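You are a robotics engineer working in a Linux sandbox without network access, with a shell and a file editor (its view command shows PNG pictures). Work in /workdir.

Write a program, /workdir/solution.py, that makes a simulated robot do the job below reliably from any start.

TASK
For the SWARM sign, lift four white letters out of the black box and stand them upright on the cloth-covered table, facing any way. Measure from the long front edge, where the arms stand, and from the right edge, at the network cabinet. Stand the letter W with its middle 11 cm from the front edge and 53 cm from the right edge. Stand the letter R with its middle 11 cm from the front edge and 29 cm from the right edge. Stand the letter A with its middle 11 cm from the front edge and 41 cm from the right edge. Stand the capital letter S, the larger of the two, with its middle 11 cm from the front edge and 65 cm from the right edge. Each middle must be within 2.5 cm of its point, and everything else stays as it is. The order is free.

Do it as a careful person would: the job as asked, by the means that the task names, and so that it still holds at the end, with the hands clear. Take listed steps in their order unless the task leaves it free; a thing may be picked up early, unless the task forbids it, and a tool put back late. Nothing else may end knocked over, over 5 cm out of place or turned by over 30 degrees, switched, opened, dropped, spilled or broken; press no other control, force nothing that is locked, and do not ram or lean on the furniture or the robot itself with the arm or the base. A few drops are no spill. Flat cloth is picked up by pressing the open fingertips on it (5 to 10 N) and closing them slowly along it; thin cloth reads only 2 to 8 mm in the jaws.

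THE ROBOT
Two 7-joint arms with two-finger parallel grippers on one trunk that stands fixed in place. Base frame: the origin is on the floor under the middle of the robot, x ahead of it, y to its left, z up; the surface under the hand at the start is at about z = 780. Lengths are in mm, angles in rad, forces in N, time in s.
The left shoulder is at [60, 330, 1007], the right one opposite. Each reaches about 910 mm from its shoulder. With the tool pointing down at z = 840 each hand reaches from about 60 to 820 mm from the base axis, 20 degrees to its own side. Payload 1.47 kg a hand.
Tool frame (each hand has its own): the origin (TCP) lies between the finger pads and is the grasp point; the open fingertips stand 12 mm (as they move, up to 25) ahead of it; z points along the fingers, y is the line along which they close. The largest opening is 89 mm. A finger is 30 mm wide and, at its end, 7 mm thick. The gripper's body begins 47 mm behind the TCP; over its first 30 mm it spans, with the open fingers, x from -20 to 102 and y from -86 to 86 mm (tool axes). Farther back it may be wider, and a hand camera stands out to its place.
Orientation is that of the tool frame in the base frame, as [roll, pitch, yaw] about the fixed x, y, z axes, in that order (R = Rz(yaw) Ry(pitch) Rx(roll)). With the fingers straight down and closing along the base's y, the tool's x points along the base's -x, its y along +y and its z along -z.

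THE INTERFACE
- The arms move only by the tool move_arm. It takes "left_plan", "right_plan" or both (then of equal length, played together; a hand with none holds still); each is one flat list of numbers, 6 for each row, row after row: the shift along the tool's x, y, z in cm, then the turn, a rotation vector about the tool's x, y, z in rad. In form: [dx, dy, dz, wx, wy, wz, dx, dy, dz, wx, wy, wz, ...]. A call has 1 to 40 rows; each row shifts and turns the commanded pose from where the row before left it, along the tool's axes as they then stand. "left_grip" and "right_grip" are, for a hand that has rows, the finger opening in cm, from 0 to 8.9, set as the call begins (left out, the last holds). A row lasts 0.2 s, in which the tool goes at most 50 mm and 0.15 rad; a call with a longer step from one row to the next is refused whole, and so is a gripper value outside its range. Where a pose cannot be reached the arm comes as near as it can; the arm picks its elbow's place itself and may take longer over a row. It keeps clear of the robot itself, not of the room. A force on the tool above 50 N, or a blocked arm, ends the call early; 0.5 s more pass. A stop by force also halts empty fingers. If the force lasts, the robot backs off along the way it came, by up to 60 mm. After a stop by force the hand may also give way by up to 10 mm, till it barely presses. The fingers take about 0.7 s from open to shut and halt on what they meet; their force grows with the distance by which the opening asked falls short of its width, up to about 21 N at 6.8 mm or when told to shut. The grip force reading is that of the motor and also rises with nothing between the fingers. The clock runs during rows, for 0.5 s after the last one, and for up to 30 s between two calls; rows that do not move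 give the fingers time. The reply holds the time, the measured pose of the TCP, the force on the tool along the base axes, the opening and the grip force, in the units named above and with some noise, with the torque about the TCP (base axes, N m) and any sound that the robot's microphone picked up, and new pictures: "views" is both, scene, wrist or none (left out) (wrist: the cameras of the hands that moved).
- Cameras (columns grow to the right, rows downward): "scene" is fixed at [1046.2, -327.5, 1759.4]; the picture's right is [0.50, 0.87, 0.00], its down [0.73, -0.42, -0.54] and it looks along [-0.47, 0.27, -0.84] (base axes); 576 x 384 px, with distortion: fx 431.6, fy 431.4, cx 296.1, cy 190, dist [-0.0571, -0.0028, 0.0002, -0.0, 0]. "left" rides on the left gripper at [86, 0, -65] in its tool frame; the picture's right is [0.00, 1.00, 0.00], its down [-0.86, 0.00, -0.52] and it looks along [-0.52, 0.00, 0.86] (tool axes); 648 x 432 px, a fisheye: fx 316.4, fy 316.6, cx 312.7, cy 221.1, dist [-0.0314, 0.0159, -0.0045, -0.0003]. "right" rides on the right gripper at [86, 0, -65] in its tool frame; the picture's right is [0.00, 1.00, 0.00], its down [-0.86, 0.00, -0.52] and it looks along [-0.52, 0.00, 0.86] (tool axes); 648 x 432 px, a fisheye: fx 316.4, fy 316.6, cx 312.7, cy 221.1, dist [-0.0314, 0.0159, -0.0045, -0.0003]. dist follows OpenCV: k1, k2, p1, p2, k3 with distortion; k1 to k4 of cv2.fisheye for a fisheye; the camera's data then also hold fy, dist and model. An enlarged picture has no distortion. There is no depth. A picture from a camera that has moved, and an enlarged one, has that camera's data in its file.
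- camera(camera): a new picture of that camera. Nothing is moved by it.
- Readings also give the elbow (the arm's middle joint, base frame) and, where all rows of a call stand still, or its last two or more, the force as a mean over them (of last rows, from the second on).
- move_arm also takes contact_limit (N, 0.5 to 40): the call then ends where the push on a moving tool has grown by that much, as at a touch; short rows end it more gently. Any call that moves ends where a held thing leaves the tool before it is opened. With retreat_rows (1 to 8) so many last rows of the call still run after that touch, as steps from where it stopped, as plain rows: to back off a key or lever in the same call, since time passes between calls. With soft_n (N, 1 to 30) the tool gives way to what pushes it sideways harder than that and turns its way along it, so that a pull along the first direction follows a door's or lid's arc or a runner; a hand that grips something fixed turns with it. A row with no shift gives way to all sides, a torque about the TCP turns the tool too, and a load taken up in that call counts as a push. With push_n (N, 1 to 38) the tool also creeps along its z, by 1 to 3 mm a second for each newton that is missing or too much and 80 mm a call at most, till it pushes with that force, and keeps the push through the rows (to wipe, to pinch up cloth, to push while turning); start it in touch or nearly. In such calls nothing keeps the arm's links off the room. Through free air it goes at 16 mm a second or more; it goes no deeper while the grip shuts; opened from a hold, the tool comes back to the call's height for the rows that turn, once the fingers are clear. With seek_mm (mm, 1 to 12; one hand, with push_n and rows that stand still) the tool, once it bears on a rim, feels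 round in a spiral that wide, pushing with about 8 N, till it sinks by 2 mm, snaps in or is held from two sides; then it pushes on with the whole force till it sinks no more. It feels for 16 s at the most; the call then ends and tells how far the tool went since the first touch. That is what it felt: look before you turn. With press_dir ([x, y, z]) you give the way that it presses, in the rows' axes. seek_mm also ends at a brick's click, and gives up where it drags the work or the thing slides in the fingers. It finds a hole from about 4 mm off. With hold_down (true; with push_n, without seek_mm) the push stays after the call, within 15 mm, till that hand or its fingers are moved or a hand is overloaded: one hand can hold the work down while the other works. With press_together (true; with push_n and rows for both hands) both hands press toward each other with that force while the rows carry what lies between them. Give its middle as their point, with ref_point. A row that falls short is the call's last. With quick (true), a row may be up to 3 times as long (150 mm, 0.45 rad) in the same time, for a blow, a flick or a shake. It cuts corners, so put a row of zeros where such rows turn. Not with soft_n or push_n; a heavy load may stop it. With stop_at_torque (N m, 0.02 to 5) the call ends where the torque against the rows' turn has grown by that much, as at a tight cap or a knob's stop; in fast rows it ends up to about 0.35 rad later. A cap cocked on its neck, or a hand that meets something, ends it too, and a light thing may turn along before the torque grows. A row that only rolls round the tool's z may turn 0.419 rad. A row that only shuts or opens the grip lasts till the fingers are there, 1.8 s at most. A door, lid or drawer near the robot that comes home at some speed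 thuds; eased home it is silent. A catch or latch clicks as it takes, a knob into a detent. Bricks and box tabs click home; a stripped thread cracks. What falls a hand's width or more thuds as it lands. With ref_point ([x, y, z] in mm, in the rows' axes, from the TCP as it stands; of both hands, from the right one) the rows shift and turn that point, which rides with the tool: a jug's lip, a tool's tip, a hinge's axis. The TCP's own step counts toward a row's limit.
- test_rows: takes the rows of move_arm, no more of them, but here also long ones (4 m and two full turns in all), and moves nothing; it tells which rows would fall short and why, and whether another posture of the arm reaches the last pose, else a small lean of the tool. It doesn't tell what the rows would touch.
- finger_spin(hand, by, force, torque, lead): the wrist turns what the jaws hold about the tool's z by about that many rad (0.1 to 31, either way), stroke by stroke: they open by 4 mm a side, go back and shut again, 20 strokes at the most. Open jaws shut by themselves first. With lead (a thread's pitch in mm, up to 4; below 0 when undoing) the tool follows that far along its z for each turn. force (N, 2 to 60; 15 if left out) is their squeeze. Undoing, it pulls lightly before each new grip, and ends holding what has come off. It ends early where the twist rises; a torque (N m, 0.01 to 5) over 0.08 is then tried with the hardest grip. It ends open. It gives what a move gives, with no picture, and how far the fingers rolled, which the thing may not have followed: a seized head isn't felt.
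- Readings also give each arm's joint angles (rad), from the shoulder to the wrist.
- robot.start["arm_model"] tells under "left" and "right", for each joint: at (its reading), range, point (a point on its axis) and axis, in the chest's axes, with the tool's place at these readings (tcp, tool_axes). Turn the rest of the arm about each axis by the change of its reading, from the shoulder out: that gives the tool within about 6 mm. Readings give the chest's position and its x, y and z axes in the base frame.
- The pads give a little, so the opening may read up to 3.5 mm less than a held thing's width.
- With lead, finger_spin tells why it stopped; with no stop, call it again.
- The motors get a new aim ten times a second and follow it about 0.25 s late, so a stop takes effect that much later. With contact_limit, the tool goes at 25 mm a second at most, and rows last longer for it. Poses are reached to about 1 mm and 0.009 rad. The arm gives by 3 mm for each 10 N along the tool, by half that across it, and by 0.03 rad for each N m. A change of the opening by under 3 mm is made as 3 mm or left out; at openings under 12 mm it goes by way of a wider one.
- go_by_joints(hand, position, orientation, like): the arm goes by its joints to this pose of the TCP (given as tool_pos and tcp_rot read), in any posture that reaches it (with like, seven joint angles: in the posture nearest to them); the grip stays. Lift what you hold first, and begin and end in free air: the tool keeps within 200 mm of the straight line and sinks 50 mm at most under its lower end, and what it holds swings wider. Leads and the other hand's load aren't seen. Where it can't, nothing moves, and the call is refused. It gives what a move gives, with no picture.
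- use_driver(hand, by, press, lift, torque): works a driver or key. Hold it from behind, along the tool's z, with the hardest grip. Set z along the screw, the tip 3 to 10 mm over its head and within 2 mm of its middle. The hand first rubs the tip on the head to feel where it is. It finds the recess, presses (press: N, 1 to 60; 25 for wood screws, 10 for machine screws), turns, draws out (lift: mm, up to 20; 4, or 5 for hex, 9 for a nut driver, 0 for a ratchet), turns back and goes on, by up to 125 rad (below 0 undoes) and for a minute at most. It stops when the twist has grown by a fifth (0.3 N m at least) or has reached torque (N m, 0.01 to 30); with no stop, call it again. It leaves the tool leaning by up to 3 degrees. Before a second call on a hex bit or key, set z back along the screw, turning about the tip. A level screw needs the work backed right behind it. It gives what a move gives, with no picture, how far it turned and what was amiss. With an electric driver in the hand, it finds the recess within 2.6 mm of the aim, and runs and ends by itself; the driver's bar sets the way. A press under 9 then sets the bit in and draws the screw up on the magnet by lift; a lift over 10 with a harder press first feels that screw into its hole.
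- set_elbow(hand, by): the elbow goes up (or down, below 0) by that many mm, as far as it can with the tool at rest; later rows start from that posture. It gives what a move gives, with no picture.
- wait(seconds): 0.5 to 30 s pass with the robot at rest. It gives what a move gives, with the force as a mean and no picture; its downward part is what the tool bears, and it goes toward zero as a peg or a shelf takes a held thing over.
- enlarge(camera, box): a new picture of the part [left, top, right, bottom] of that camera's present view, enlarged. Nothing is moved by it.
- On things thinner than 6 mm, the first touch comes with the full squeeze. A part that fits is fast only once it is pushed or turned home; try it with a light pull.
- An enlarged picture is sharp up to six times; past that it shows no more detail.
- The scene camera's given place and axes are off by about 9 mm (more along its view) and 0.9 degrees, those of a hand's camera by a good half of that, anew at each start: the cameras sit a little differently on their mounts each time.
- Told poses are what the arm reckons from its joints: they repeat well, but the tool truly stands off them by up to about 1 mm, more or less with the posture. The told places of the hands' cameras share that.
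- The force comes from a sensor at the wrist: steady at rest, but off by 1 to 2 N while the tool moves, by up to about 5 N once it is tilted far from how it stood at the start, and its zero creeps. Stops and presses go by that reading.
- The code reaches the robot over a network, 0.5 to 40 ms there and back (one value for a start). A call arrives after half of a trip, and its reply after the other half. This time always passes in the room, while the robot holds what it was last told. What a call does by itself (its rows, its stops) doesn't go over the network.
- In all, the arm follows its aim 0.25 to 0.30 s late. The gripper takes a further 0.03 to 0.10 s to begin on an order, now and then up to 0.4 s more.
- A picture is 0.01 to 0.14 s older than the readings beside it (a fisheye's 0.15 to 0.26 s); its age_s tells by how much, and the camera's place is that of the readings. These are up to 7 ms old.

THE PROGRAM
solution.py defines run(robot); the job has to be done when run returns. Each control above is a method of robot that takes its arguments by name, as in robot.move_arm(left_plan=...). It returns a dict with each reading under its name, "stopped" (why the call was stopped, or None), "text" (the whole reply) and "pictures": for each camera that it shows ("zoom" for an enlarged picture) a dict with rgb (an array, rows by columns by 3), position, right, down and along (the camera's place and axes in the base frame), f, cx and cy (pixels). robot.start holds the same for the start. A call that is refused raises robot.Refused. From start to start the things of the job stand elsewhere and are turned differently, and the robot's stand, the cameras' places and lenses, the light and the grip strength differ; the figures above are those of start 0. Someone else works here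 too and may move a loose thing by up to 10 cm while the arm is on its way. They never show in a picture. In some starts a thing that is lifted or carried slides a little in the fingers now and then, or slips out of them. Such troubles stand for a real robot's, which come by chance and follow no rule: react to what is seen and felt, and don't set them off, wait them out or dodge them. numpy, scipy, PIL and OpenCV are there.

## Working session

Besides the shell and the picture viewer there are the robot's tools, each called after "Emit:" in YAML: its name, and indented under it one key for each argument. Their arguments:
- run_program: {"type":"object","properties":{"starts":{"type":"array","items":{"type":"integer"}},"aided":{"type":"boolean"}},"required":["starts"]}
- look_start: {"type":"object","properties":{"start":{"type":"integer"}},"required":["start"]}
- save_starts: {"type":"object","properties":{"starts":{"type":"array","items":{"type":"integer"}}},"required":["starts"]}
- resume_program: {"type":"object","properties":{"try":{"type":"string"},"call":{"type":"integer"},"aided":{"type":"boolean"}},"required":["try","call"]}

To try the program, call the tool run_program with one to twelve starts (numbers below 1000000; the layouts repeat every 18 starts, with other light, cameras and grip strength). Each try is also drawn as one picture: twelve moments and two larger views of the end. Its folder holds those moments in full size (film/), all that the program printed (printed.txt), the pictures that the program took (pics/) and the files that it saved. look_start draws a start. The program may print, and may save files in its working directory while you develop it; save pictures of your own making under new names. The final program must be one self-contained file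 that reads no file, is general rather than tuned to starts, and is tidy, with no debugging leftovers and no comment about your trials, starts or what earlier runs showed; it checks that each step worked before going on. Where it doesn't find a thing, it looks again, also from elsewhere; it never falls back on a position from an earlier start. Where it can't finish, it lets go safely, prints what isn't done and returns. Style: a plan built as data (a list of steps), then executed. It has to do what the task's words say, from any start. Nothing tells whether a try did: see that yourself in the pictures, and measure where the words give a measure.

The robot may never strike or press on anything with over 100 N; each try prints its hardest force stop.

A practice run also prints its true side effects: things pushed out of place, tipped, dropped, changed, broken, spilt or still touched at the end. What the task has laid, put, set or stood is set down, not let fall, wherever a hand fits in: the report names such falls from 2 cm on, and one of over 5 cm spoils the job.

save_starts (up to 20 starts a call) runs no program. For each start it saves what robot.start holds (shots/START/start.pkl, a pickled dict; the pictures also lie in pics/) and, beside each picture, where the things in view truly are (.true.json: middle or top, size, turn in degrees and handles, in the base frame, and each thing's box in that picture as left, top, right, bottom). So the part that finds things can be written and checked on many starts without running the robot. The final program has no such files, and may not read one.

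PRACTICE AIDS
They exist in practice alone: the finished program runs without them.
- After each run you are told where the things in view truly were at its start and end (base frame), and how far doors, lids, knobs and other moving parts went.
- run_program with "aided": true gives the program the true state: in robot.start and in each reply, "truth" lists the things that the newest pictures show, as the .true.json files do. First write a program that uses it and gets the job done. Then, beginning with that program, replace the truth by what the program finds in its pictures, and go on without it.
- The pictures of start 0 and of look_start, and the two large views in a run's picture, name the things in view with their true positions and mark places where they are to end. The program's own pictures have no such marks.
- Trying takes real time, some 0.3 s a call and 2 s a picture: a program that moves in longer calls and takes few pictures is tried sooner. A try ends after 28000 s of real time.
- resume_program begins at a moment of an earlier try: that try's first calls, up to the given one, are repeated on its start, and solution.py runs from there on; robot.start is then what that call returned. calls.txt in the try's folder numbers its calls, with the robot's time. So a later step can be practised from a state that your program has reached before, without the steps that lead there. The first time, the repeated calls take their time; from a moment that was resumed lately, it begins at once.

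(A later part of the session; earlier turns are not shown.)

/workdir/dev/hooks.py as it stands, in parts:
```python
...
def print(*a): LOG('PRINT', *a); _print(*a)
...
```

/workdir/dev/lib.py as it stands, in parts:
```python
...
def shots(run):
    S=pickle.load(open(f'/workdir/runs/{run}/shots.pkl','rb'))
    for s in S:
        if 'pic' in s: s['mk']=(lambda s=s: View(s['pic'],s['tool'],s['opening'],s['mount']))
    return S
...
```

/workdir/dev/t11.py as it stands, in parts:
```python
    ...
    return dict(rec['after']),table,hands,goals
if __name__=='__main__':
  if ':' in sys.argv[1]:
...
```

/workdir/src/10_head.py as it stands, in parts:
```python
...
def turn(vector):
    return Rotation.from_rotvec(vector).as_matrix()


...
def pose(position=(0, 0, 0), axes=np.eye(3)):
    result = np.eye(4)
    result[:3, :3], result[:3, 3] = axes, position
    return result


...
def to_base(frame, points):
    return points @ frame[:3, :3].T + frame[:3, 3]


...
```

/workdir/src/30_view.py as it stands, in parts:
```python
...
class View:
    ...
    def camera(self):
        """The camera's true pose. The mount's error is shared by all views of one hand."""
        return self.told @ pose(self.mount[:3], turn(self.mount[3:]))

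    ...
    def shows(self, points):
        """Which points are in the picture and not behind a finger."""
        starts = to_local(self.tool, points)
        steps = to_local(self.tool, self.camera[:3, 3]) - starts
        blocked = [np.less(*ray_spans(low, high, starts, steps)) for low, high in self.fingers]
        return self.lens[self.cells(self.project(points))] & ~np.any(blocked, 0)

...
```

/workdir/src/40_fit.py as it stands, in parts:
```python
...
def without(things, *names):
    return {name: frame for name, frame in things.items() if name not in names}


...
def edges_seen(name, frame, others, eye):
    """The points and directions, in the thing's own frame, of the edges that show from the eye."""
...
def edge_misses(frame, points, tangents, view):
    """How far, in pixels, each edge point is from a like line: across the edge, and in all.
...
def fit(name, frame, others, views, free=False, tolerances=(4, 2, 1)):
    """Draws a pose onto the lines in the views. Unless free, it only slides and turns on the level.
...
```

Emit:
run_program:
  starts: [0,1,2,3,4,6,7,10,11,13,14,15]
  aided: true

```text
start 0: the program ran to its end; ended at 752 s after 424 calls; force stops 0; side effects: none; picture: runs/011_start0/film.png
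truly, at the start (base frame, mm): letter w middle [694.0, 14.0, 852.0], turned -89.0 degrees; table's front strip top [509.0, 83.0, 780.0], turned -90.0 degrees; letter r middle [649.0, 137.0, 852.0], turned -89.0 degrees; letter a middle [661.0, 79.0, 852.0], turned 1.0 degrees; capital letter s middle [702.0, 134.0, 852.0], turned -93.0 degrees; letter box middle [690.0, 65.0, 827.0], turned -90.0 degrees; small letter s middle [726.0, 76.0, 844.0], turned -2.0 degrees
truly, at the end (base frame, mm): letter w middle [473.0, 14.0, 810.0], turned -90.0 degrees; table's front strip top [509.0, 83.0, 780.0], turned -90.0 degrees; letter r middle [474.0, -225.0, 810.0], turned -90.0 degrees; letter a middle [473.0, -107.0, 810.0], turned -90.0 degrees; capital letter s middle [473.0, 133.0, 810.0], turned 135.0 degrees
Looking again: S is not where it was expected.
Looking again: forced.
Looking again: s is not where it was expected.
All four letters stand on their places.

start 1: the program ran to its end; ended at 388 s after 198 calls; force stops 0; side effects: none; picture: runs/011_start1/film.png
truly, at the start (base frame, mm): letter w middle [694.0, -142.0, 852.0], turned -89.0 degrees; table's front strip top [509.0, 82.0, 780.0], turned -90.0 degrees; letter r middle [649.0, -19.0, 852.0], turned -89.0 degrees; letter a middle [661.0, -77.0, 852.0], turned 1.0 degrees; capital letter s middle [702.0, -22.0, 852.0], turned -93.0 degrees; letter box middle [690.0, -91.0, 827.0], turned -90.0 degrees; small letter s middle [726.0, -80.0, 844.0], turned -2.0 degrees
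truly, at the end (base frame, mm): letter w middle [471.0, 13.0, 810.0], turned -90.0 degrees; table's front strip top [509.0, 82.0, 780.0], turned -90.0 degrees; letter r middle [471.0, -227.0, 810.0], turned -90.0 degrees; letter a middle [471.0, -107.0, 810.0], turned 180.0 degrees; capital letter s middle [471.0, 133.0, 810.0], turned -90.0 degrees
Looking again: forced.
All four letters stand on their places.

start 2: the program ran to its end; ended at 947 s after 474 calls; force stops 0; side effects: none; picture: runs/011_start2/film.png
truly, at the start (base frame, mm): letter w middle [644.0, -177.0, 852.0], turned -89.0 degrees; table's front strip top [459.0, 82.0, 780.0], turned -90.0 degrees; letter r middle [599.0, -54.0, 852.0], turned -89.0 degrees; letter a middle [611.0, -112.0, 852.0], turned 1.0 degrees; capital letter s middle [652.0, -57.0, 852.0], turned -93.0 degrees; letter box middle [640.0, -126.0, 827.0], turned -90.0 degrees; small letter s middle [676.0, -115.0, 844.0], turned -2.0 degrees
truly, at the end (base frame, mm): letter w middle [424.0, 13.0, 810.0], turned 180.0 degrees; table's front strip top [459.0, 82.0, 780.0], turned -90.0 degrees; letter r middle [425.0, -227.0, 810.0], turned -90.0 degrees; letter a middle [424.0, -106.0, 810.0], turned 90.0 degrees; capital letter s middle [424.0, 135.0, 810.0], turned -90.0 degrees
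Looking again: forced.
Looking again: s is not where it was expected.
Looking again: s is not where it was expected.
Looking again: s is not where it was expected.
Looking again: s is not where it was expected.
All four letters stand on their places.

start 3: the program ran to its end; ended at 855 s after 387 calls; force stops 0; side effects: letter s small tipped; letter s small was pushed out of place; picture: runs/011_start3/film.png
truly, at the start (base frame, mm): letter w middle [694.0, 87.0, 852.0], turned -89.0 degrees; table's front strip top [509.0, 82.0, 780.0], turned -90.0 degrees; letter r middle [649.0, 210.0, 852.0], turned -89.0 degrees; letter a middle [661.0, 152.0, 852.0], turned 1.0 degrees; capital letter s middle [702.0, 207.0, 852.0], turned -93.0 degrees; letter box middle [690.0, 138.0, 827.0], turned -90.0 degrees; small letter s middle [726.0, 149.0, 844.0], turned -2.0 degrees
truly, at the end (base frame, mm): letter w middle [472.0, 10.0, 810.0], turned -90.0 degrees; table's front strip top [509.0, 82.0, 780.0], turned -90.0 degrees; letter r middle [472.0, -230.0, 810.0], turned -90.0 degrees; letter a middle [473.0, -109.0, 810.0], turned 90.0 degrees; capital letter s middle [472.0, 132.0, 810.0], turned -90.0 degrees
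Looking again: forced.
Looking again: A is not where it was expected.
Looking again: A is not where it was expected.
Looking again: s is not where it was expected.
Looking again: s is not where it was expected.
Looking again: s is not where it was expected.
All four letters stand on their places.

start 4: the program ran to its end; ended at 488 s after 266 calls; force stops 0; side effects: none; picture: runs/011_start4/film.png
truly, at the start (base frame, mm): letter w middle [694.0, -232.0, 852.0], turned -89.0 degrees; table's front strip top [509.0, 82.0, 780.0], turned -90.0 degrees; letter r middle [649.0, -109.0, 852.0], turned -89.0 degrees; letter a middle [661.0, -167.0, 852.0], turned 1.0 degrees; capital letter s middle [702.0, -112.0, 852.0], turned -93.0 degrees; letter box middle [690.0, -181.0, 827.0], turned -90.0 degrees; small letter s middle [726.0, -170.0, 844.0], turned -2.0 degrees
truly, at the end (base frame, mm): letter w middle [473.0, 11.0, 810.0], turned -90.0 degrees; table's front strip top [509.0, 82.0, 780.0], turned -90.0 degrees; letter r middle [473.0, -229.0, 810.0], turned -90.0 degrees; letter a middle [473.0, -108.0, 810.0], turned 90.0 degrees; capital letter s middle [472.0, 132.0, 810.0], turned -89.0 degrees
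truly, parts that move: swing handle turns from 0 (shut) to 50 (open) degrees: 38 at the start, 38 to 38 on the way, 38 at the end
Looking again: W is not where it was expected.
Looking again: forced.
All four letters stand on their places.

start 6: the program ran to its end; ended at 504 s after 248 calls; force stops 0; side effects: none; picture: runs/011_start6/film.png
truly, at the start (base frame, mm): letter w middle [694.0, 72.0, 852.0], turned -89.0 degrees; table's front strip top [509.0, 182.0, 780.0], turned -90.0 degrees; letter r middle [649.0, 195.0, 852.0], turned -89.0 degrees; letter a middle [661.0, 137.0, 852.0], turned 1.0 degrees; capital letter s middle [702.0, 192.0, 852.0], turned -93.0 degrees; letter box middle [690.0, 123.0, 827.0], turned -90.0 degrees; small letter s middle [726.0, 134.0, 844.0], turned -2.0 degrees
truly, at the end (base frame, mm): letter w middle [472.0, 112.0, 810.0], turned -90.0 degrees; table's front strip top [509.0, 182.0, 780.0], turned -90.0 degrees; letter r middle [471.0, -127.0, 810.0], turned -90.0 degrees; letter a middle [472.0, -9.0, 810.0], turned -90.0 degrees; capital letter s middle [472.0, 233.0, 810.0], turned -90.0 degrees
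Looking again: S is not where it was expected.
Looking again: forced.
All four letters stand on their places.

start 7: the program ran to its end; ended at 528 s after 266 calls; force stops 0; side effects: none; picture: runs/011_start7/film.png
truly, at the start (base frame, mm): letter w middle [593.0, -57.0, 852.0], turned -89.0 degrees; table's front strip top [509.0, 132.0, 780.0], turned -90.0 degrees; letter r middle [548.0, 66.0, 852.0], turned -89.0 degrees; letter a middle [560.0, 8.0, 852.0], turned 1.0 degrees; capital letter s middle [601.0, 63.0, 852.0], turned -93.0 degrees; letter box middle [589.0, -6.0, 827.0], turned -90.0 degrees; small letter s middle [625.0, 5.0, 844.0], turned -2.0 degrees
truly, at the end (base frame, mm): letter w middle [473.0, 64.0, 810.0], turned -90.0 degrees; table's front strip top [509.0, 132.0, 780.0], turned -90.0 degrees; letter r middle [472.0, -181.0, 810.0], turned -90.0 degrees; letter a middle [471.0, -56.0, 810.0], turned -180.0 degrees; capital letter s middle [472.0, 183.0, 810.0], turned -90.0 degrees
Looking again: forced.
Looking again: the left hand did not get there: stopped in row 4 (left hand): the held thing left the tool; the commanded pose is now the measured one.
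All four letters stand on their places.

start 10: the program ran to its end; ended at 755 s after 327 calls; force stops 0; side effects: none; picture: runs/011_start10/film.png
truly, at the start (base frame, mm): letter w middle [644.0, 175.0, 852.0], turned -89.0 degrees; table's front strip top [459.0, 183.0, 780.0], turned -90.0 degrees; letter r middle [599.0, 298.0, 852.0], turned -89.0 degrees; letter a middle [611.0, 240.0, 852.0], turned 1.0 degrees; capital letter s middle [652.0, 295.0, 852.0], turned -93.0 degrees; letter box middle [640.0, 226.0, 827.0], turned -90.0 degrees; small letter s middle [676.0, 237.0, 844.0], turned -2.0 degrees
truly, at the end (base frame, mm): letter w middle [423.0, 109.0, 810.0], turned -90.0 degrees; table's front strip top [459.0, 183.0, 780.0], turned -90.0 degrees; letter r middle [423.0, -126.0, 810.0], turned -90.0 degrees; letter a middle [423.0, -5.0, 810.0], turned -90.0 degrees; capital letter s middle [424.0, 234.0, 810.0], turned 90.0 degrees
Looking again: forced.
Looking again: the left hand did not get there: stopped in row 10 (left hand): the held thing left the tool; the commanded pose is now the measured one.
Looking again: the fingers did not close on S.
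All four letters stand on their places.

start 11: the program ran to its end; ended at 1048 s after 564 calls; force stops 0; side effects: letter s tipped; picture: runs/011_start11/film.png
truly, at the start (base frame, mm): letter w middle [694.0, 136.0, 852.0], turned -89.0 degrees; table's front strip top [509.0, 132.0, 780.0], turned -90.0 degrees; letter r middle [649.0, 259.0, 852.0], turned -89.0 degrees; letter a middle [661.0, 201.0, 852.0], turned 1.0 degrees; capital letter s middle [702.0, 256.0, 852.0], turned -93.0 degrees; letter box middle [690.0, 187.0, 827.0], turned -90.0 degrees; small letter s middle [726.0, 198.0, 844.0], turned -2.0 degrees
truly, at the end (base frame, mm): letter w middle [472.0, 62.0, 810.0], turned -90.0 degrees; table's front strip top [509.0, 132.0, 780.0], turned -90.0 degrees; letter r middle [472.0, -178.0, 810.0], turned -90.0 degrees; letter a middle [472.0, -59.0, 810.0], turned -90.0 degrees; capital letter s middle [472.0, 183.0, 810.0], turned 90.0 degrees
truly, parts that move: swing handle turns from 0 (shut) to 50 (open) degrees: 38 at the start, 38 to 38 on the way, 38 at the end
Looking again: forced.
Looking again: the left hand did not get there: stopped in row 5 (left hand): the held thing left the tool; the commanded pose is now the measured one.
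Looking again: the left hand did not get there: stopped in row 6 (left hand): the held thing left the tool; the commanded pose is now the measured one.
Looking again: s is not where it was expected.
Looking again: the left hand did not get there: it fell short.
Looking again: s is not where it was expected.
Looking again: s is not where it was expected.
Looking again: s is not where it was expected.
All four letters stand on their places.

start 13: the program ran to its end; ended at 464 s after 236 calls; force stops 0; side effects: none; picture: runs/011_start13/film.png
truly, at the start (base frame, mm): letter w middle [694.0, -220.0, 852.0], turned -89.0 degrees; table's front strip top [509.0, 82.0, 780.0], turned -90.0 degrees; letter r middle [649.0, -97.0, 852.0], turned -89.0 degrees; letter a middle [661.0, -155.0, 852.0], turned 1.0 degrees; capital letter s middle [702.0, -100.0, 852.0], turned -93.0 degrees; letter box middle [690.0, -169.0, 827.0], turned -90.0 degrees; small letter s middle [726.0, -158.0, 844.0], turned -2.0 degrees
truly, at the end (base frame, mm): letter w middle [471.0, 11.0, 810.0], turned -90.0 degrees; table's front strip top [509.0, 82.0, 780.0], turned -90.0 degrees; letter r middle [471.0, -229.0, 810.0], turned -90.0 degrees; letter a middle [473.0, -111.0, 810.0], turned 0.0 degrees; capital letter s middle [470.0, 131.0, 810.0], turned -90.0 degrees
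Looking again: forced.
All four letters stand on their places.

start 14: the program ran to its end; ended at 416 s after 206 calls; force stops 0; side effects: none; picture: runs/011_start14/film.png
truly, at the start (base frame, mm): letter w middle [694.0, -152.0, 852.0], turned -89.0 degrees; table's front strip top [509.0, 132.0, 780.0], turned -90.0 degrees; letter r middle [649.0, -29.0, 852.0], turned -89.0 degrees; letter a middle [661.0, -87.0, 852.0], turned 1.0 degrees; capital letter s middle [702.0, -32.0, 852.0], turned -93.0 degrees; letter box middle [690.0, -101.0, 827.0], turned -90.0 degrees; small letter s middle [726.0, -90.0, 844.0], turned -2.0 degrees
truly, at the end (base frame, mm): letter w middle [472.0, 62.0, 810.0], turned -180.0 degrees; table's front strip top [509.0, 132.0, 780.0], turned -90.0 degrees; letter r middle [472.0, -178.0, 810.0], turned -89.0 degrees; letter a middle [472.0, -58.0, 810.0], turned 90.0 degrees; capital letter s middle [472.0, 182.0, 810.0], turned -90.0 degrees
Looking again: forced.
All four letters stand on their places.

start 15: the program ran to its end; ended at 504 s after 257 calls; force stops 0; side effects: none; picture: runs/011_start15/film.png
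truly, at the start (base frame, mm): letter w middle [694.0, 109.0, 852.0], turned -89.0 degrees; table's front strip top [509.0, 132.0, 780.0], turned -90.0 degrees; letter r middle [649.0, 232.0, 852.0], turned -89.0 degrees; letter a middle [661.0, 174.0, 852.0], turned 1.0 degrees; capital letter s middle [702.0, 229.0, 852.0], turned -93.0 degrees; letter box middle [690.0, 160.0, 827.0], turned -90.0 degrees; small letter s middle [726.0, 171.0, 844.0], turned -2.0 degrees
truly, at the end (base frame, mm): letter w middle [476.0, 64.0, 810.0], turned -91.0 degrees; table's front strip top [509.0, 132.0, 780.0], turned -90.0 degrees; letter r middle [472.0, -176.0, 810.0], turned -90.0 degrees; letter a middle [474.0, -55.0, 810.0], turned -90.0 degrees; capital letter s middle [472.0, 186.0, 810.0], turned -90.0 degrees
Looking again: forced.
Looking again: the left hand did not get there: stopped in row 4 (left hand): the held thing left the tool; the commanded pose is now the measured one.
All four letters stand on their places.
```

```bash
cd /workdir; for k in 11 3; do echo == $k; grep -v '   \. ' runs/011_start$k/log.txt | sed -n '/forced/,$p' | grep -v confirm | cut -c1-250; done
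```

```text
== 11
118 233 [533] PRINT forced S 6 [613.2 225.4 964.6]
120 235 [536] PRINT Looking again: forced.
130 254 [566] stock [613.4 225.2 820. ] [{'R': (0.78), 's': (0.59)}, {'R': (0.78), 's': (0.6)}, {'R': (0.79), 'S': (0.77), 's': (0.7)}]
130 254 [566]    at box[689.7 193.4 780. ] A[-0.2 -0.   0. ] W[-0.  -0.1  0. ] R[0.  0.3 0. ] S[-0.  1.  0.]up[ 0. -1.  0.] s[ 0.7  0.8 -0.4]
138 276 [623] stock [690.3 193.3 862. ] [{'S': (0.77), 's': (0.75), 'R': (0.62)}, {'S': (0.77), 's': (0.75), 'R': (0.62)}, {'S': (0.77), 's': (0.75), 'R': (0.62)}, {'S': (0.77), 's': (0.75), 'R': (0.62)}]
138 276 [623]    at box[690.3 193.3 780. ] A[-0.2 -0.   0. ] W[-0.  -0.1  0. ] S[0.3 0.8 0. ]up[ 0. -1.  0.] s[ 0.4  0.8 -1. ]up[ 0.3 -0.   1. ] R[0.4 0.2 0. ]
138 276 [625] MOVE R left d6.5 w40 o54 r3.0 lean0->0 st535 [648.3 264.7 899.4] -> [671.4 261.7 852. ] up [-0.  0.  1.]
155 321 [679] MOVE R left d34 w40 o54 r5.9 lean0->0 st551 [672.2 265.  871.9] -> [ 472. -178.  810.] up [0. 0. 1.]
174 352 [753] MOVE S left d34 w60 o74 r6.8 lean0->0 st569 [686.2 207.  848.8] -> [452. 262. 800.] up [ 0. -1.  0.]
193 400 [825] MOVE S left d34 w53 o67 r7.1 lean26->64 st241 [448.4 266.4 815.6] -> [452. 262. 810.] up [0. 0. 1.]
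212 446 [878] MOVE S left d34 w40 o54 r7.0 lean0->0 st331 [453.3 260.7 829.9] -> [472. 182. 810.] up [0. 0. 1.]
224 467 [904] PRINT Looking again: the left hand did not get there: stopped in row 5 (left hand): the held thing left the tool; the commanded pose is now the measured one.
234 483 [926] stock [451.9 260.5 820. ] [{}, {'S': (0.74)}]
234 483 [926]    at box[690.3 193.3 780. ] A[-0.2 -0.   0. ] W[-0.  -0.1  0. ] s[-0.6  2.8 -1. ]up[ 0.3 -0.   1. ] R[ 0.9 -0.4  0. ] S[-0.8  1.   0. ]
242 502 [948] stock [453.3 260.7 820. ] [{'S': (0.75)}]
242 502 [948]    at box[690.3 193.3 780. ] A[-0.2 -0.   0. ] W[-0.  -0.1  0. ] s[-0.6  2.8 -1. ]up[ 0.3 -0.   1. ] R[ 0.9 -0.4  0. ] S[-0.9  0.9  0. ]
242 502 [949] MOVE S left d34 w40 o54 r7.0 lean0->0 st279 [405.1 304.8 829.9] -> [472. 182. 810.] up [0. 0. 1.]
254 524 [975] PRINT Looking again: the left hand did not get there: stopped in row 6 (left hand): the held thing left the tool; the commanded pose is now the measured one.
264 539 [997] stock [472.  181.1 820. ] [{'W': (0.81)}, {'W': (0.81), 'S': (0.72)}]
264 539 [997]    at box[690.3 193.3 780. ] A[-0.2 -0.   0. ] s[-0.6  2.8 -1. ]up[ 0.3 -0.   1. ] R[ 0.9 -0.4  0. ] W[0.3 0.1 0. ] S[ 0.2 -1.1  0. ]
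272 558 [1019] stock [405.1 304.8 820. ] [{}]
272 558 [1019]    at box[690.3 193.3 780. ] A[-0.2 -0.   0. ] s[-0.6  2.8 -1. ]up[ 0.3 -0.   1. ] R[ 0.9 -0.4  0. ] W[0.3 0.1 0. ] S[ 0.2 -1.1  0. ]
272 558 [1020] MOVE S left d34 w40 o54 r7.0 lean0->0 st372 [474.2 177.8 829.9] -> [472. 182. 810.] up [0. 0. 1.]
290 584 [1056] MOVE s left d11.5 w40 o54 r7.0 lean10->10 st570 [725.9 197.7 877.1] -> [728.4 197.8 843. ] up [ 0.3 -0.   1. ]
308 609 [1090] MOVE s left d11.5 w40 o54 r7.0 lean10->10 st564 [719.9 195.9 877.1] -> [722.4 196.  843. ] up [ 0.3 -0.   1. ]
326 634 [1127] MOVE s left d11.5 w40 o54 r7.0 lean10->10 st562 [717.  194.5 877.1] -> [719.5 194.5 843. ] up [ 0.3 -0.   1. ]
344 657 [1166] MOVE s left d11.5 w40 o54 r7.0 lean10->10 st560 [714.5 194.2 877.1] -> [717.  194.4 843. ] up [ 0.3 -0.   1. ]
362 680 [1198] MOVE s left d11.5 w40 o54 r7.0 lean10->10 st557 [711.3 192.7 877.1] -> [714.1 194.4 843. ] up [ 0.3 -0.   1. ]
380 702 [1229] MOVE s left d11.5 w40 o54 r7.0 lean5->5 st578 [710.8 193.1 877.5] -> [710.5 194.8 843. ] up [ 0.3 -0.   1. ]
385 712 [1239] PRINT Looking again: s is not where it was expected.
396 732 [1287] stock [690.3 193.3 862. ] [{}, {'s': (0.67)}, {'s': (0.67)}, {'s': (0.77)}]
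396 732 [1287]    at box[690.5 193.2 780. ] A[-0.2 -0.   0. ] R[ 0.9 -0.4  0. ] W[0.3 0.1 0. ] S[ 0.7 -1.5  0. ] s[ 0.4  0.7 -0.1]up[-0.3  0.   1. ]
396 732 [1288] MOVE s left d34 w40 o54 r7.0 lean7->11 st635 [718.8 193.6 855.9] -> [726.2 198.4 843.6] up [ 0. -0.  1.]
398 754 [1305] PRINT Looking again: the left hand did not get there: it fell short.
409 773 [1343] stock [690.5 193.2 862. ] [{}, {'s': (0.64)}, {'s': (0.64)}, {'s': (0.77)}]
409 773 [1343]    at box[690.4 193.5 780. ] A[-0.2 -0.   0. ] R[ 0.9 -0.4  0. ] W[0.3 0.1 0. ] S[ 0.7 -1.5  0. ] s[0.4 1.  0.3]up[-0.3  0.   1. ]
409 773 [1343] MOVE s left d26 w40 o54 r7.0 lean28->46 st485 [707.7 193.9 862.1] -> [726.2 198.4 843.6] up [ 0. -0.  1.]
437 834 [1410] stock [ 472. -118.  820.] [{'R': (0.83), 'A': (0.79)}]
437 834 [1410]    at box[690.4 193.5 780. ] W[0.3 0.1 0. ] S[ 0.7 -1.5  0. ] s[ 0.   0.4 -0.4] R[-0.7  0.1  0. ] A[-0.9  0.4  0. ]
447 855 [1432] stock [472. 122. 820.] [{'W': (0.83), 'S': (0.75)}]
447 855 [1432]    at box[690.4 193.5 780. ] s[ 0.   0.4 -0.4] R[-0.7  0.1  0. ] A[-0.9  0.4  0. ] W[ 0.4 -0.1  0. ] S[0.5 1.8 0. ]
455 873 [1453] stock [690.4 193.5 862. ] [{'s': (0.68)}, {'s': (0.76)}]
455 873 [1453]    at box[690.4 193.5 780. ] R[-0.7  0.1  0. ] A[-0.9  0.4  0. ] W[ 0.4 -0.1  0. ] S[0.5 1.8 0. ] s[ 0.5  0.7 -0.6]up[ 0.3 -0.   1. ]
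455 873 [1455] MOVE s left d11.5 w40 o54 r5.6 lean0->0 st622 [733.3 197.6 878. ] -> [697.6 199.2 843.4] up [ 0.3 -0.   1. ]
472 899 [1488] PRINT Looking again: s is not where it was expected.
483 917 [1509] stock [690.4 193.5 862. ] [{}, {'s': (0.74)}]
483 917 [1509]    at box[690.4 193.4 780. ] R[-0.7  0.1  0. ] A[-0.9  0.4  0. ] W[ 0.4 -0.1  0. ] S[0.5 1.8 0. ] s[ 0.2  0.4 -0. ]up[-0.3 -0.   1. ]
483 917 [1510] MOVE s left d34 w40 o54 r7.0 lean0->16 st583 [697.2 198.5 856.2] -> [726.2 198.4 843.6] up [ 0. -0.  1.]
487 927 [1519] PRINT Looking again: s is not where it was expected.
498 945 [1541] stock [690.4 193.4 862. ] [{}, {'s': (0.75)}]
498 945 [1541]    at box[690.4 193.4 780. ] R[-0.7  0.1  0. ] A[-0.9  0.4  0. ] W[ 0.4 -0.1  0. ] S[0.5 1.8 0. ] s[ 0.5  0.5 -0.3]up[0.3 0.  1. ]
498 945 [1544] MOVE s left d11.5 w40 o54 r7.0 lean15->15 st511 [687.9 199.  877.1] -> [671.2 210.9 843.7] up [0.3 0.  1. ]
515 971 [1577] MOVE s left d11.5 w40 o54 r7.0 lean0->0 st560 [671.2 209.7 878.3] -> [671.2 205.6 843.7] up [0.3 0.  1. ]
533 996 [1608] PRINT Looking again: s is not where it was expected.
544 1014 [1631] stock [690.4 193.4 862. ] [{}, {'s': (0.74)}]
544 1014 [1631]    at box[690.4 193.4 780. ] R[-0.7  0.1  0. ] A[-0.9  0.4  0. ] W[ 0.4 -0.1  0. ] S[0.5 1.8 0. ] s[0.4 0.2 1.3]up[-0.2  0.   1. ]
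544 1014 [1631] MOVE s left d26 w40 o54 r7.0 lean21->32 st464 [664.  205.5 864.4] -> [726.2 198.4 843.6] up [ 0. -0.  1.]
564 1048 [1674] PRINT All four letters stand on their places.
564 1048 [1674] table [ 362. -468.  780.] [array([ 1. ,  5.7, 11.9,  0.3,  0.2,  0.7]), array([-0.4,  3.1,  2.1,  0. ,  0. , -0.6])]
== 3
81 175 [326] PRINT forced A -36 [654.6 131.1 964.7]
83 178 [330] PRINT Looking again: forced.
93 195 [517] stock [689.4 144.8 862. ] [{'R': (0.75), 'S': (0.75)}, {'R': (0.75), 'S': (0.75), 's': (0.42)}, {'R': (0.75), 'S': (0.75), 's': (0.42)}, {'A': (0.8), 'R': (0.75), 'S': (0.75), 's': (0.69)}]
93 195 [517]    at box[689.5 144.3 780. ] W[-0.6  0.5  0. ] A[-0.4  1.1  1.2]up[ 0.9 -0.3  0.2] R[-0.1  0.5  0. ] S[-0.1  0.4  0. ] s[-0.5  0.3  1.5]up[-0.4  0.   0.9]
93 195 [530] MOVE S left d6.5 w40 o44 r2.0 lean0->0 st594 [701.9 207.3 899.4] -> [711.8 206.8 852. ] up [0. 0. 1.]
110 244 [583] MOVE S left d34 w40 o49 r3.6 lean0->0 st598 [712.2 207.7 871.9] -> [472. 131. 810.] up [0. 0. 1.]
129 276 [639] MOVE R left d6.5 w40 o54 r3.0 lean0->0 st542 [648.9 214.  899.4] -> [675.9 199.8 852. ] up [0. 0. 1.]
147 301 [674] MOVE R left d34 w40 o54 r7.0 lean0->0 st564 [676.  202.4 871.9] -> [ 472. -229.  810.] up [0. 0. 1.]
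166 332 [751] MOVE A left d34 w60 o74 r4.4 lean45->63 st623 [690.8  99.  882.5] -> [492. 291. 800.] up [0. 1. 0.]
175 370 [781] PRINT Looking again: A is not where it was expected.
186 388 [926] stock [689.5 144.3 862. ] [{'s': (0.57)}, {'s': (0.57)}, {'s': (0.57)}, {'A': (0.8), 's': (0.71)}]
186 388 [926]    at box[689.5 144.5 780. ] W[-0.6  0.5  0. ] R[0.1 0.7 0. ] S[-0.1 -0.1  0. ] A[-0.8  1.   0.4]up[-0.9  0.3  0.2] s[-0.5  0.6  1.4]up[-0.4  0.   0.9]
186 388 [955] MOVE A left d34 w60 o74 r5.6 lean22->56 st532 [692.3 122.7 888.2] -> [492. 411. 800.] up [0. 1. 0.]
204 447 [1010] MOVE A left d34 w55 o69 r6.5 lean26->64 st485 [495.8 412.1 815.1] -> [ 472. -109.  810.] up [0. 0. 1.]
209 462 [1021] PRINT Looking again: A is not where it was expected.
220 480 [1043] stock [514.1 412.6 820. ] [{}, {}, {'A': (0.8)}]
220 480 [1043]    at box[689.5 144.5 780. ] W[-0.6  0.5  0. ] R[0.1 0.7 0. ] S[-0.1 -0.1  0. ] s[0.5 0.6 1.4]up[-0.4  0.   0.9] A[-0.3  1.3  0. ]up[-0. -1.  0.]
220 480 [1048] MOVE A left d34 w55 o69 r6.5 lean26->64 st501 [517.6 353.4 815.1] -> [ 472. -109.  810.] up [0. 0. 1.]
238 521 [1085] MOVE s left d34 w40 o54 r5.1 lean0->23 st628 [732.4 149.5 857.7] -> [725.5 149.4 843.6] up [ 0. -0.  1.]
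257 554 [1126] PRINT Looking again: s is not where it was expected.
268 573 [1170] stock [689.5 144.5 862. ] [{}, {'s': (0.67)}, {'s': (0.67)}, {'s': (0.75)}]
268 573 [1170]    at box[689.6 144.7 780. ] W[-0.6  0.5  0. ] R[0.1 0.7 0. ] S[-0.1 -0.1  0. ] A[-2.1  0.8  0. ] s[-0.4  0.2  0. ]up[ 0.4  0.  -0.9]
268 573 [1174] MOVE s left d16 w40 o54 r7.0 lean17->42 st551 [724.7 149.4 873.7] -> [492.  411.  798.4] up [ 1.   0.  -0.1]
286 628 [1239] MOVE s left d25 w40 o54 r7.0 lean34->60 st279 [490.5 403.6 815.2] -> [532.  371.  801.6] up [0. 0. 1.]
291 646 [1251] PRINT Looking again: s is not where it was expected.
302 663 [1270] stock [479.6 388.8 820. ] [{}, {'s': (0.51)}, {'s': (0.78)}]
302 663 [1270]    at box[689.6 144.7 780. ] W[-0.6  0.5  0. ] R[0.1 0.7 0. ] S[-0.1 -0.1  0. ] A[-2.1  0.8  0. ] s[-0.1 -0.1  0.5]up[-1.  -0.  -0.1]
302 663 [1279] MOVE s left d16 w40 o54 r4.2 lean43->50 st553 [510.3 430.1 820.7] -> [725.5 149.4 843.6] up [ 0. -0.  1.]
310 686 [1297] PRINT Looking again: s is not where it was expected.
321 706 [1321] stock [509.2 429.2 820. ] [{}, {'s': (0.55)}, {'s': (0.72)}]
321 706 [1321]    at box[689.6 144.7 780. ] W[-0.6  0.5  0. ] R[0.1 0.7 0. ] S[-0.1 -0.1  0. ] A[-2.1  0.8  0. ] s[-0.7 -0.2  1.2]up[ 1.  -0.   0.2]
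321 706 [1337] MOVE s left d25 w40 o54 r7.0 lean17->64 st308 [491.4 412.1 818.2] -> [492.  411.  801.6] up [0. 0. 1.]
339 752 [1392] MOVE s left d34 w40 o54 r7.0 lean0->0 st368 [491.6 413.4 813.1] -> [725.5 149.4 843.6] up [ 0. -0.  1.]
368 807 [1449] stock [ 472. -169.  820.] [{'R': (0.83), 'A': (0.81)}]
368 807 [1449]    at box[689.6 144.7 780. ] W[-0.6  0.5  0. ] S[-0.1 -0.1  0. ] s[-1.9 -0.2 -0.4] R[-0.   0.1  0. ] A[-0.   0.4  0. ]
378 830 [1468] stock [472.  71. 820.] [{'W': (0.81), 'S': (0.77)}]
378 830 [1468]    at box[689.6 144.7 780. ] s[-1.9 -0.2 -0.4] R[-0.   0.1  0. ] A[-0.   0.4  0. ] W[-0.1  0.7  0. ] S[-0.1  0.4  0. ]
386 848 [1485] stock [689.6 144.7 862. ] [{'s': (0.74)}]
386 848 [1485]    at box[689.5 144.5 780. ] R[-0.   0.1  0. ] A[-0.   0.4  0. ] W[-0.1  0.7  0. ] S[-0.1  0.4  0. ] s[-1.3 -0.1  3.2]
387 855 [1490] PRINT All four letters stand on their places.
387 855 [1490] table [ 362. -519.  780.] [array([-1.1, -5.3, -0.6,  0.3, -0.5,  0.3]), array([ 2. ,  1. , -3.7,  0.1, -0.4, -0. ])]
```

```bash
cd /workdir; awk '($1>=166 && $1<=175) || ($1>=204 && $1<=209) || ($1>=286 && $1<=291) || ($1>=302 && $1<=310)' runs/011_start3/log.txt | grep -v "stock\| at box" | cut -c1-190; cd dev; python - <<'EOF'
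from lib import *
S=[s for s in shots('011_start3') if 'pic' in s]
last=None
for s in S:
    t=s['truth'].get('s')
    if t and (last is None or t['centre']!=last['centre'] or t['yaw']!=last['yaw']): print(s['n'],{k:v for k,v in t.items() if k not in('name','box')}); last=t
EOF
```

```text
166 332 [724]   . mo l [ 472.1 -225.5  883.3] o 53.6 F [0.0, 0.0, -0.4] j [ 0.9  0.9  0.1  0.9 -0.1  1.3  2.5]  
166 332 [724] confirm R [ 0.1 -0.3] 0.5 0.89 [(0.28), (0.48)] False
166 332 [751] MOVE A left d34 w60 o74 r4.4 lean45->63 st623 [690.8  99.  882.5] -> [492. 291. 800.] up [0. 1. 0.]
167 355 [766]   . mo l [ 472.4 -226.4 1005.1] o 53.6 F [0.1, 0.0, -0.3] j [ 0.9  0.8  0.1  0.8 -0.   1.4  2.5]  
168 359 [769]   . go l [ 674.8   54.3 1004.9] o 53.6 F [0.1, 0.0, 0.0] j [ 1.   1.  -0.7  0.8 -0.2  1.5 -1. ]  
169 360 [770]   . mo l [675.3  53.9 931.2] o 73.6 F [-0.1, -0.3, 0.5] j [ 0.9  1.2 -0.7  0.6 -0.2  1.6 -1. ]  
170 362 [771]   . mo l [680.4  71.1 912.4] o 73.6 F [-0.1, 0.2, 0.1] j [ 0.9  1.1 -0.7  0.8 -0.2  1.5 -1. ] lim 
171 363 [773]   . mo l [680.7  71.4 912.5] o 73.6 F [0.3, 0.3, 0.0] j [ 0.9  1.1 -0.7  0.8 -0.2  1.5 -1. ]  
171 363 [774] confirm A [-0.4 -1.8] 3.4 0.69 [(0.23), (0.43)] False
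173 365 [776]   . mo l [682.7  68.3 912.7] o 73.6 F [-0.1, -0.2, -0.1] j [ 0.8  1.2 -0.7  0.5 -0.1  1.6 -1. ]  
174 368 [778]   . mo l [691.3  96.5 883.6] o 73.6 F [0.3, 0.0, -0.1] j [ 0.9  1.1 -0.7  0.8 -0.2  1.5 -1. ] lim 
175 370 [780]   . mo l [691.1  96.2 882.4] o 73.6 F [0.1, 0.0, 0.2] j [ 0.9  1.1 -0.7  0.8 -0.2  1.5 -1. ]  
175 370 [781] confirm A [-0.1  5.4] 8.2 0.68 [(0.22), (0.59)] False
175 370 [781] PRINT Looking again: A is not where it was expected.
204 447 [1002]   . mo l [492.  346.7 845.8] o 74.0 F [-0.2, 0.5, -0.1] j [ 0.4  0.4 -0.   2.1 -0.9  1.3  2.5]  
204 447 [1003] confirm A [-0.1  1.1] 1.2 0.86 [(0.29), (0.25)] False
204 447 [1010] MOVE A left d34 w55 o69 r6.5 lean26->64 st485 [495.8 412.1 815.1] -> [ 472. -109.  810.] up [0. 0. 1.]
205 455 [1014]   . mo l [ 492.5  346.7 1005.5] o 74.0 F [-0.1, 0.4, -0.5] j [ 0.4  0.1 -0.   2.  -0.9  1.6  2.2]  
206 458 [1017]   . go l [ 524.9  412.3 1004.9] o 74.0 F [-0.2, 0.6, -0.7] j [-0.   0.4 -0.1  1.4 -0.   1.8 -0.2]  
207 460 [1017]   . mo l [524.6 412.3 875.2] o 68.8 F [-0.1, 0.8, -0.3] j [-0.   0.5 -0.1  1.7 -0.   1.5 -0.2]  
208 461 [1019]   . mo l [514.1 412.7 852.6] o 68.8 F [-0.4, 0.9, -0.6] j [-0.   0.5 -0.1  1.7 -0.   1.4 -0.2] lim 
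209 462 [1020]   . mo l [514.1 412.6 852.7] o 68.8 F [-0.3, 1.1, -0.5] j [-0.   0.5 -0.1  1.7 -0.   1.4 -0.2]  
209 462 [1021] confirm A [-11.4  -6.8] 19.3 0.17 [(0.28), (0.24), (0.22)] False
209 462 [1021] PRINT Looking again: A is not where it was expected.
286 628 [1229]   . mo l [523.8 443.  850.6] o 53.6 F [-0.5, 1.0, -1.4] j [-0.2  0.7 -0.2  1.4  0.4  1.7  0.3]  
286 628 [1229] confirm s [4.8 1.5] 9.8 0.65 [(0.63), (0.19)] False
286 628 [1239] MOVE s left d25 w40 o54 r7.0 lean34->60 st279 [490.5 403.6 815.2] -> [532.  371.  801.6] up [0. 0. 1.]
287 639 [1245]   . mo l [ 523.8  442.  1005.1] o 53.6 F [-0.3, 0.9, -1.6] j [-0.3  0.6 -0.2  1.1  0.4  2.1  0.4]  
288 642 [1247]   . go l [ 472.   376.2 1005.5] o 53.6 F [-0.4, 0.2, 0.5] j [ 0.4 -0.4 -0.3  2.5 -0.8  1.  -1.6]  
289 644 [1248]   . mo l [471.2 376.7 863.3] o 53.6 F [-0.1, -0.4, 0.5] j [ 0.3 -0.1 -0.3  2.6 -1.1  0.6 -1.2]  
290 645 [1249]   . mo l [479.9 388.9 842.4] o 53.6 F [-0.2, -0.1, 0.3] j [ 0.3 -0.  -0.3  2.6 -1.2  0.5 -1.2] lim 
291 646 [1251]   . mo l [479.6 388.8 842.3] o 53.6 F [-0.3, 0.0, 0.4] j [ 0.3 -0.  -0.3  2.6 -1.2  0.5 -1.2]  
291 646 [1251] confirm s [-6.6 -3.3] 10.7 0.58 [(0.73), (0.41), (0.45)] True
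291 646 [1251] PRINT Looking again: s is not where it was expected.
302 663 [1267]   . mo l [477.4 391.1 993.1] o 87.7 F [-0.4, 0.1, -0.5] j [-0.1 -0.1 -0.   2.1 -0.1  1.2  2.3]  
302 663 [1279] MOVE s left d16 w40 o54 r4.2 lean43->50 st553 [510.3 430.1 820.7] -> [725.5 149.4 843.6] up [ 0. -0.  1.]
303 677 [1287]   . go l [ 534.   453.5 1004.9] o 87.7 F [-0.4, 1.4, -0.8] j [-0.7  0.8  0.5  1.   0.1  2.1  0.6]  
304 679 [1288]   . mo l [534.5 453.4 856.8] o 53.6 F [-0.2, 0.5, -0.7] j [-0.7  0.8  0.4  1.3  0.   1.8  0.5]  
305 680 [1289]   . mo l [522.2 441.3 838.4] o 53.6 F [-0.6, 0.9, -0.9] j [-0.7  0.8  0.4  1.4  0.   1.7  0.5] lim 
306 681 [1291]   . mo l [522.4 441.4 838.5] o 53.6 F [-0.4, 0.9, -1.0] j [-0.7  0.8  0.4  1.4  0.   1.7  0.5]  
306 681 [1291] confirm s [ 0.  -1.6] 3.8 0.64 [(0.46)] False
308 682 [1292]   . mo l [520.  441.7 838.1] o 53.6 F [-0.2, 1.0, -0.7] j [-0.7  0.8  0.4  1.5  0.1  1.6  0.5]  
309 685 [1294]   . mo l [509.2 429.2 820.9] o 53.6 F [-0.6, 0.7, -0.7] j [-0.7  0.7  0.4  1.6  0.1  1.6  0.5] lim 
310 686 [1296]   . mo l [509.2 429.2 820.9] o 53.6 F [-0.3, 0.9, -1.1] j [-0.7  0.7  0.4  1.6  0.1  1.6  0.5]  
310 686 [1297] confirm s [1.3 6.8] 12.1 0.58 [(0.35), (0.65)] True
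310 686 [1297] PRINT Looking again: s is not where it was expected.
3 {'centre': [726.0, 149.0, 844.0], 'size': [38.0, 40.0, 43.0], 'yaw': -2.0, 'tilt': 0, 'foot_top_z': [822.0, 865.0]}
87 {'centre': [733.0, 149.0, 844.0], 'size': [38.0, 40.0, 43.0], 'yaw': 1.0, 'tilt': 21, 'foot_top_z': [817.0, 871.0]}
204 {'centre': [732.0, 149.0, 844.0], 'size': [38.0, 40.0, 43.0], 'yaw': 1.0, 'tilt': 15, 'foot_top_z': [818.0, 869.0]}
257 {'centre': [734.0, 149.0, 844.0], 'size': [38.0, 40.0, 43.0], 'yaw': -1.0, 'tilt': 15, 'foot_top_z': [818.0, 869.0]}
286 {'centre': [496.0, 416.0, 798.0], 'size': [38.0, 40.0, 43.0], 'yaw': -135.0, 'tilt': 92, 'foot_top_z': [779.0, 818.0]}
339 {'centre': [493.0, 414.0, 802.0], 'size': [38.0, 40.0, 43.0], 'yaw': -90.0, 'tilt': 180, 'foot_top_z': [780.0, 823.0]}
358 {'centre': [727.0, 150.0, 844.0], 'size': [38.0, 40.0, 43.0], 'yaw': 177.0, 'tilt': 180, 'foot_top_z': [822.0, 865.0]}
```

```bash
cd /workdir/dev; python - <<'EOF'
from lib import *
for k in (0,2,11,10,1,4,6,7,13,14,15):
  S=[s for s in shots(f'011_start{k}') if 'pic' in s]
  for nm in 'sS':
    last=None; o=[]
    for s in S:
        t=s['truth'].get(nm)
        if t and (last is None or t['tilt']!=last['tilt']): o.append(f"{s['n']}:t{t['tilt']}y{t['yaw']:.0f}"); last=t
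    if len(o)>1: print(k,nm,o)
EOF
cat > t13.py <<'EOF'
# S flip margins
from lib import *
def stocks(run):
    S=shots(run); out=[]
    for i,s in enumerate(S):
        if 'stock' in s and 'after' in s:
            pics=[p for p in S[:i] if 'pic' in p][-s['stock']:]
            out.append((s,pics))
    return out
FLIP=pose(axes=turn(np.pi*Y))
def fine(name,frame,others,views,sig):
    tot=[]
    for v in views:
        p,t=edges_seen(name,frame,others,v.camera[:3,3]); m=v.shows(to_base(frame,p)); tot.append(edge_misses(frame,p[m],t[m],v)[1])
    tot=np.concatenate(tot); return np.exp(-(tot/sig)**2/2).sum()/(len(tot)+10*len(views))
if __name__=='__main__':
  for run in sys.argv[1:]:
    for rec,pics in stocks(run):
        V=None
        for nm in 'Ss':
            f=rec['after'].get(nm)
            if f is None or np.abs(f[:2,3]-rec['centre'][:2]).max()>120: continue
            V=V or [p['mk']() for p in pics]; o=without(rec['after'],nm); r=[]
            for g in (f,f@FLIP):
                g,sc=fit(nm,g,o,V,free=True,tolerances=(3,2,1)); r.append((g,sc,fine(nm,g,o,V,.7)))
            t=pics[-1]['truth'].get(nm,{})
            print(run[4:],rec['n'],nm,'true',t.get('tilt'),'fit',*[f"t{np.degrees(np.arccos(g[2,2])):.0f} {sc:.3f} {fs:.3f} |" for g,sc,fs in r],f'{r[0][1]-r[1][1]:.3f} {r[0][2]-r[1][2]:.3f}',flush=True)
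EOF
python t13.py 011_start11 011_start0 011_start10 > /tmp/o1 & python t13.py 011_start3 011_start2 > /tmp/o2; wait; cat /tmp/o1 /tmp/o2
```

```text
0 s ['3:t0y-2', '143:t1y-3', '166:t2y-4', '204:t0y-4']
0 S ['3:t0y-93', '143:t90y160', '224:t0y135']
2 s ['3:t0y-2', '50:t50y-3', '73:t44y-3', '312:t95y-135', '348:t90y45', '424:t0y45']
11 s ['3:t0y-2', '124:t15y0', '562:t0y-2']
11 S ['3:t0y-93', '124:t90y-179', '212:t0y-45', '228:t180y135']
10 S ['3:t0y-93', '124:t92y-11', '154:t33y111', '185:t50y110', '203:t81y106', '218:t95y-64', '261:t0y90']
6 S ['3:t0y-93', '176:t92y98', '219:t0y-90']
7 S ['3:t0y-93', '159:t15y-90', '264:t0y-90']
start11 33 S true 0 fit t1 0.822 0.696 | t172 0.747 0.583 | 0.075 0.113
start11 33 s true 0 fit t2 0.726 0.571 | t174 0.681 0.518 | 0.045 0.053
start11 130 S true 90 fit t90 0.767 0.571 | t89 0.622 0.393 | 0.145 0.178
start11 130 s true 15 fit t4 0.701 0.561 | t175 0.720 0.594 | -0.019 -0.033
start11 138 S true 90 fit t90 0.767 0.590 | t89 0.647 0.447 | 0.120 0.143
start11 138 s true 15 fit t16 0.752 0.567 | t158 0.720 0.535 | 0.032 0.032
start11 234 S true 180 fit t3 0.735 0.539 | t179 0.789 0.629 | -0.054 -0.090
start11 242 S true 180 fit t3 0.751 0.548 | t179 0.792 0.617 | -0.041 -0.069
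start11 264 S true 180 fit t3 0.711 0.546 | t180 0.809 0.697 | -0.098 -0.150
start11 396 s true 15 fit t18 0.770 0.592 | t153 0.736 0.555 | 0.034 0.037
start11 409 s true 15 fit t18 0.767 0.576 | t153 0.722 0.546 | 0.044 0.030
start11 447 S true 180 fit t2 0.710 0.547 | t179 0.757 0.619 | -0.046 -0.072
start11 455 s true 15 fit t16 0.759 0.563 | t158 0.724 0.546 | 0.035 0.017
start11 483 s true 15 fit t16 0.742 0.545 | t168 0.739 0.574 | 0.002 -0.029
start11 498 s true 15 fit t16 0.745 0.546 | t167 0.725 0.556 | 0.020 -0.010
start11 544 s true 15 fit t11 0.744 0.569 | t166 0.674 0.486 | 0.071 0.083
start0 33 S true 0 fit t1 0.766 0.629 | t173 0.693 0.514 | 0.074 0.115
start0 33 s true 0 fit t3 0.712 0.549 | t176 0.677 0.505 | 0.035 0.043
start0 126 S true 0 fit t1 0.811 0.678 | t178 0.762 0.604 | 0.049 0.074
start0 126 s true 0 fit t2 0.769 0.611 | t176 0.722 0.563 | 0.047 0.048
start0 149 S true 90 fit t90 0.772 0.619 | t90 0.640 0.447 | 0.131 0.172
start0 149 s true 1 fit t1 0.736 0.545 | t173 0.661 0.470 | 0.075 0.075
start0 397 s true 0 fit t0 0.764 0.597 | t173 0.716 0.567 | 0.048 0.030
start0 415 S true 0 fit t1 0.808 0.650 | t176 0.703 0.507 | 0.106 0.143
start0 423 s true 0 fit t1 0.770 0.599 | t173 0.726 0.572 | 0.044 0.027
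start10 33 S true 0 fit t2 0.808 0.651 | t172 0.755 0.564 | 0.052 0.087
start10 33 s true 0 fit t1 0.699 0.548 | t173 0.634 0.490 | 0.066 0.058
start10 130 s true 0 fit t3 0.763 0.576 | t180 0.757 0.599 | 0.006 -0.023
start10 138 s true 0 fit t1 0.781 0.622 | t175 0.713 0.544 | 0.068 0.078
start10 160 S true 33 fit t32 0.794 0.663 | t147 0.752 0.595 | 0.042 0.069
start10 168 S true 33 fit t31 0.793 0.623 | t144 0.792 0.618 | 0.001 0.006
start10 224 S true 95 fit t91 0.799 0.642 | t85 0.764 0.566 | 0.035 0.076
start10 318 S true 0 fit t1 0.820 0.692 | t176 0.753 0.579 | 0.067 0.113
start10 326 s true 0 fit t1 0.783 0.624 | t174 0.713 0.552 | 0.070 0.071
start3 33 S true 0 fit t0 0.747 0.634 | t172 0.702 0.542 | 0.045 0.093
start3 33 s true 0 fit t1 0.674 0.499 | t172 0.630 0.484 | 0.045 0.015
start3 93 S true 0 fit t1 0.750 0.604 | t174 0.694 0.516 | 0.056 0.088
start3 93 s true 21 fit t24 0.694 0.519 | t149 0.662 0.501 | 0.032 0.018
start3 186 s true 21 fit t23 0.706 0.539 | t150 0.692 0.542 | 0.014 -0.003
start3 268 s true 15 fit t154 0.753 0.602 | t18 0.747 0.572 | 0.006 0.030
start3 302 s true 92 fit t94 0.778 0.641 | t82 0.775 0.640 | 0.003 0.000
start3 321 s true 92 fit t81 0.727 0.569 | t94 0.727 0.574 | 0.001 -0.005
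start3 378 S true 0 fit t1 0.767 0.638 | t174 0.713 0.520 | 0.054 0.118
start3 386 s true 180 fit t2 0.744 0.539 | t177 0.730 0.545 | 0.014 -0.006
start2 33 S true 0 fit t1 0.786 0.640 | t177 0.717 0.560 | 0.069 0.080
start2 33 s true 0 fit t2 0.746 0.584 | t176 0.729 0.565 | 0.017 0.019
start2 56 S true 0 fit t2 0.785 0.609 | t172 0.725 0.524 | 0.060 0.085
start2 56 s true 50 fit t134 0.721 0.558 | t40 0.720 0.553 | 0.001 0.005
start2 329 s true 95 fit t91 0.734 0.626 | t85 0.689 0.525 | 0.046 0.101
start2 368 S true 0 fit t1 0.726 0.614 | t179 0.649 0.511 | 0.076 0.103
start2 368 s true 90 fit t90 0.762 0.604 | t90 0.691 0.489 | 0.072 0.114
start2 387 S true 0 fit t1 0.727 0.608 | t178 0.652 0.505 | 0.075 0.103
start2 387 s true 90 fit t90 0.765 0.603 | t90 0.696 0.481 | 0.069 0.122
start2 406 S true 0 fit t1 0.724 0.586 | t179 0.645 0.491 | 0.079 0.095
start2 406 s true 90 fit t90 0.764 0.601 | t90 0.693 0.487 | 0.071 0.114
start2 464 S true 0 fit t1 0.771 0.624 | t178 0.715 0.532 | 0.056 0.092
start2 473 s true 0 fit t1 0.746 0.571 | t178 0.730 0.559 | 0.017 0.012
```

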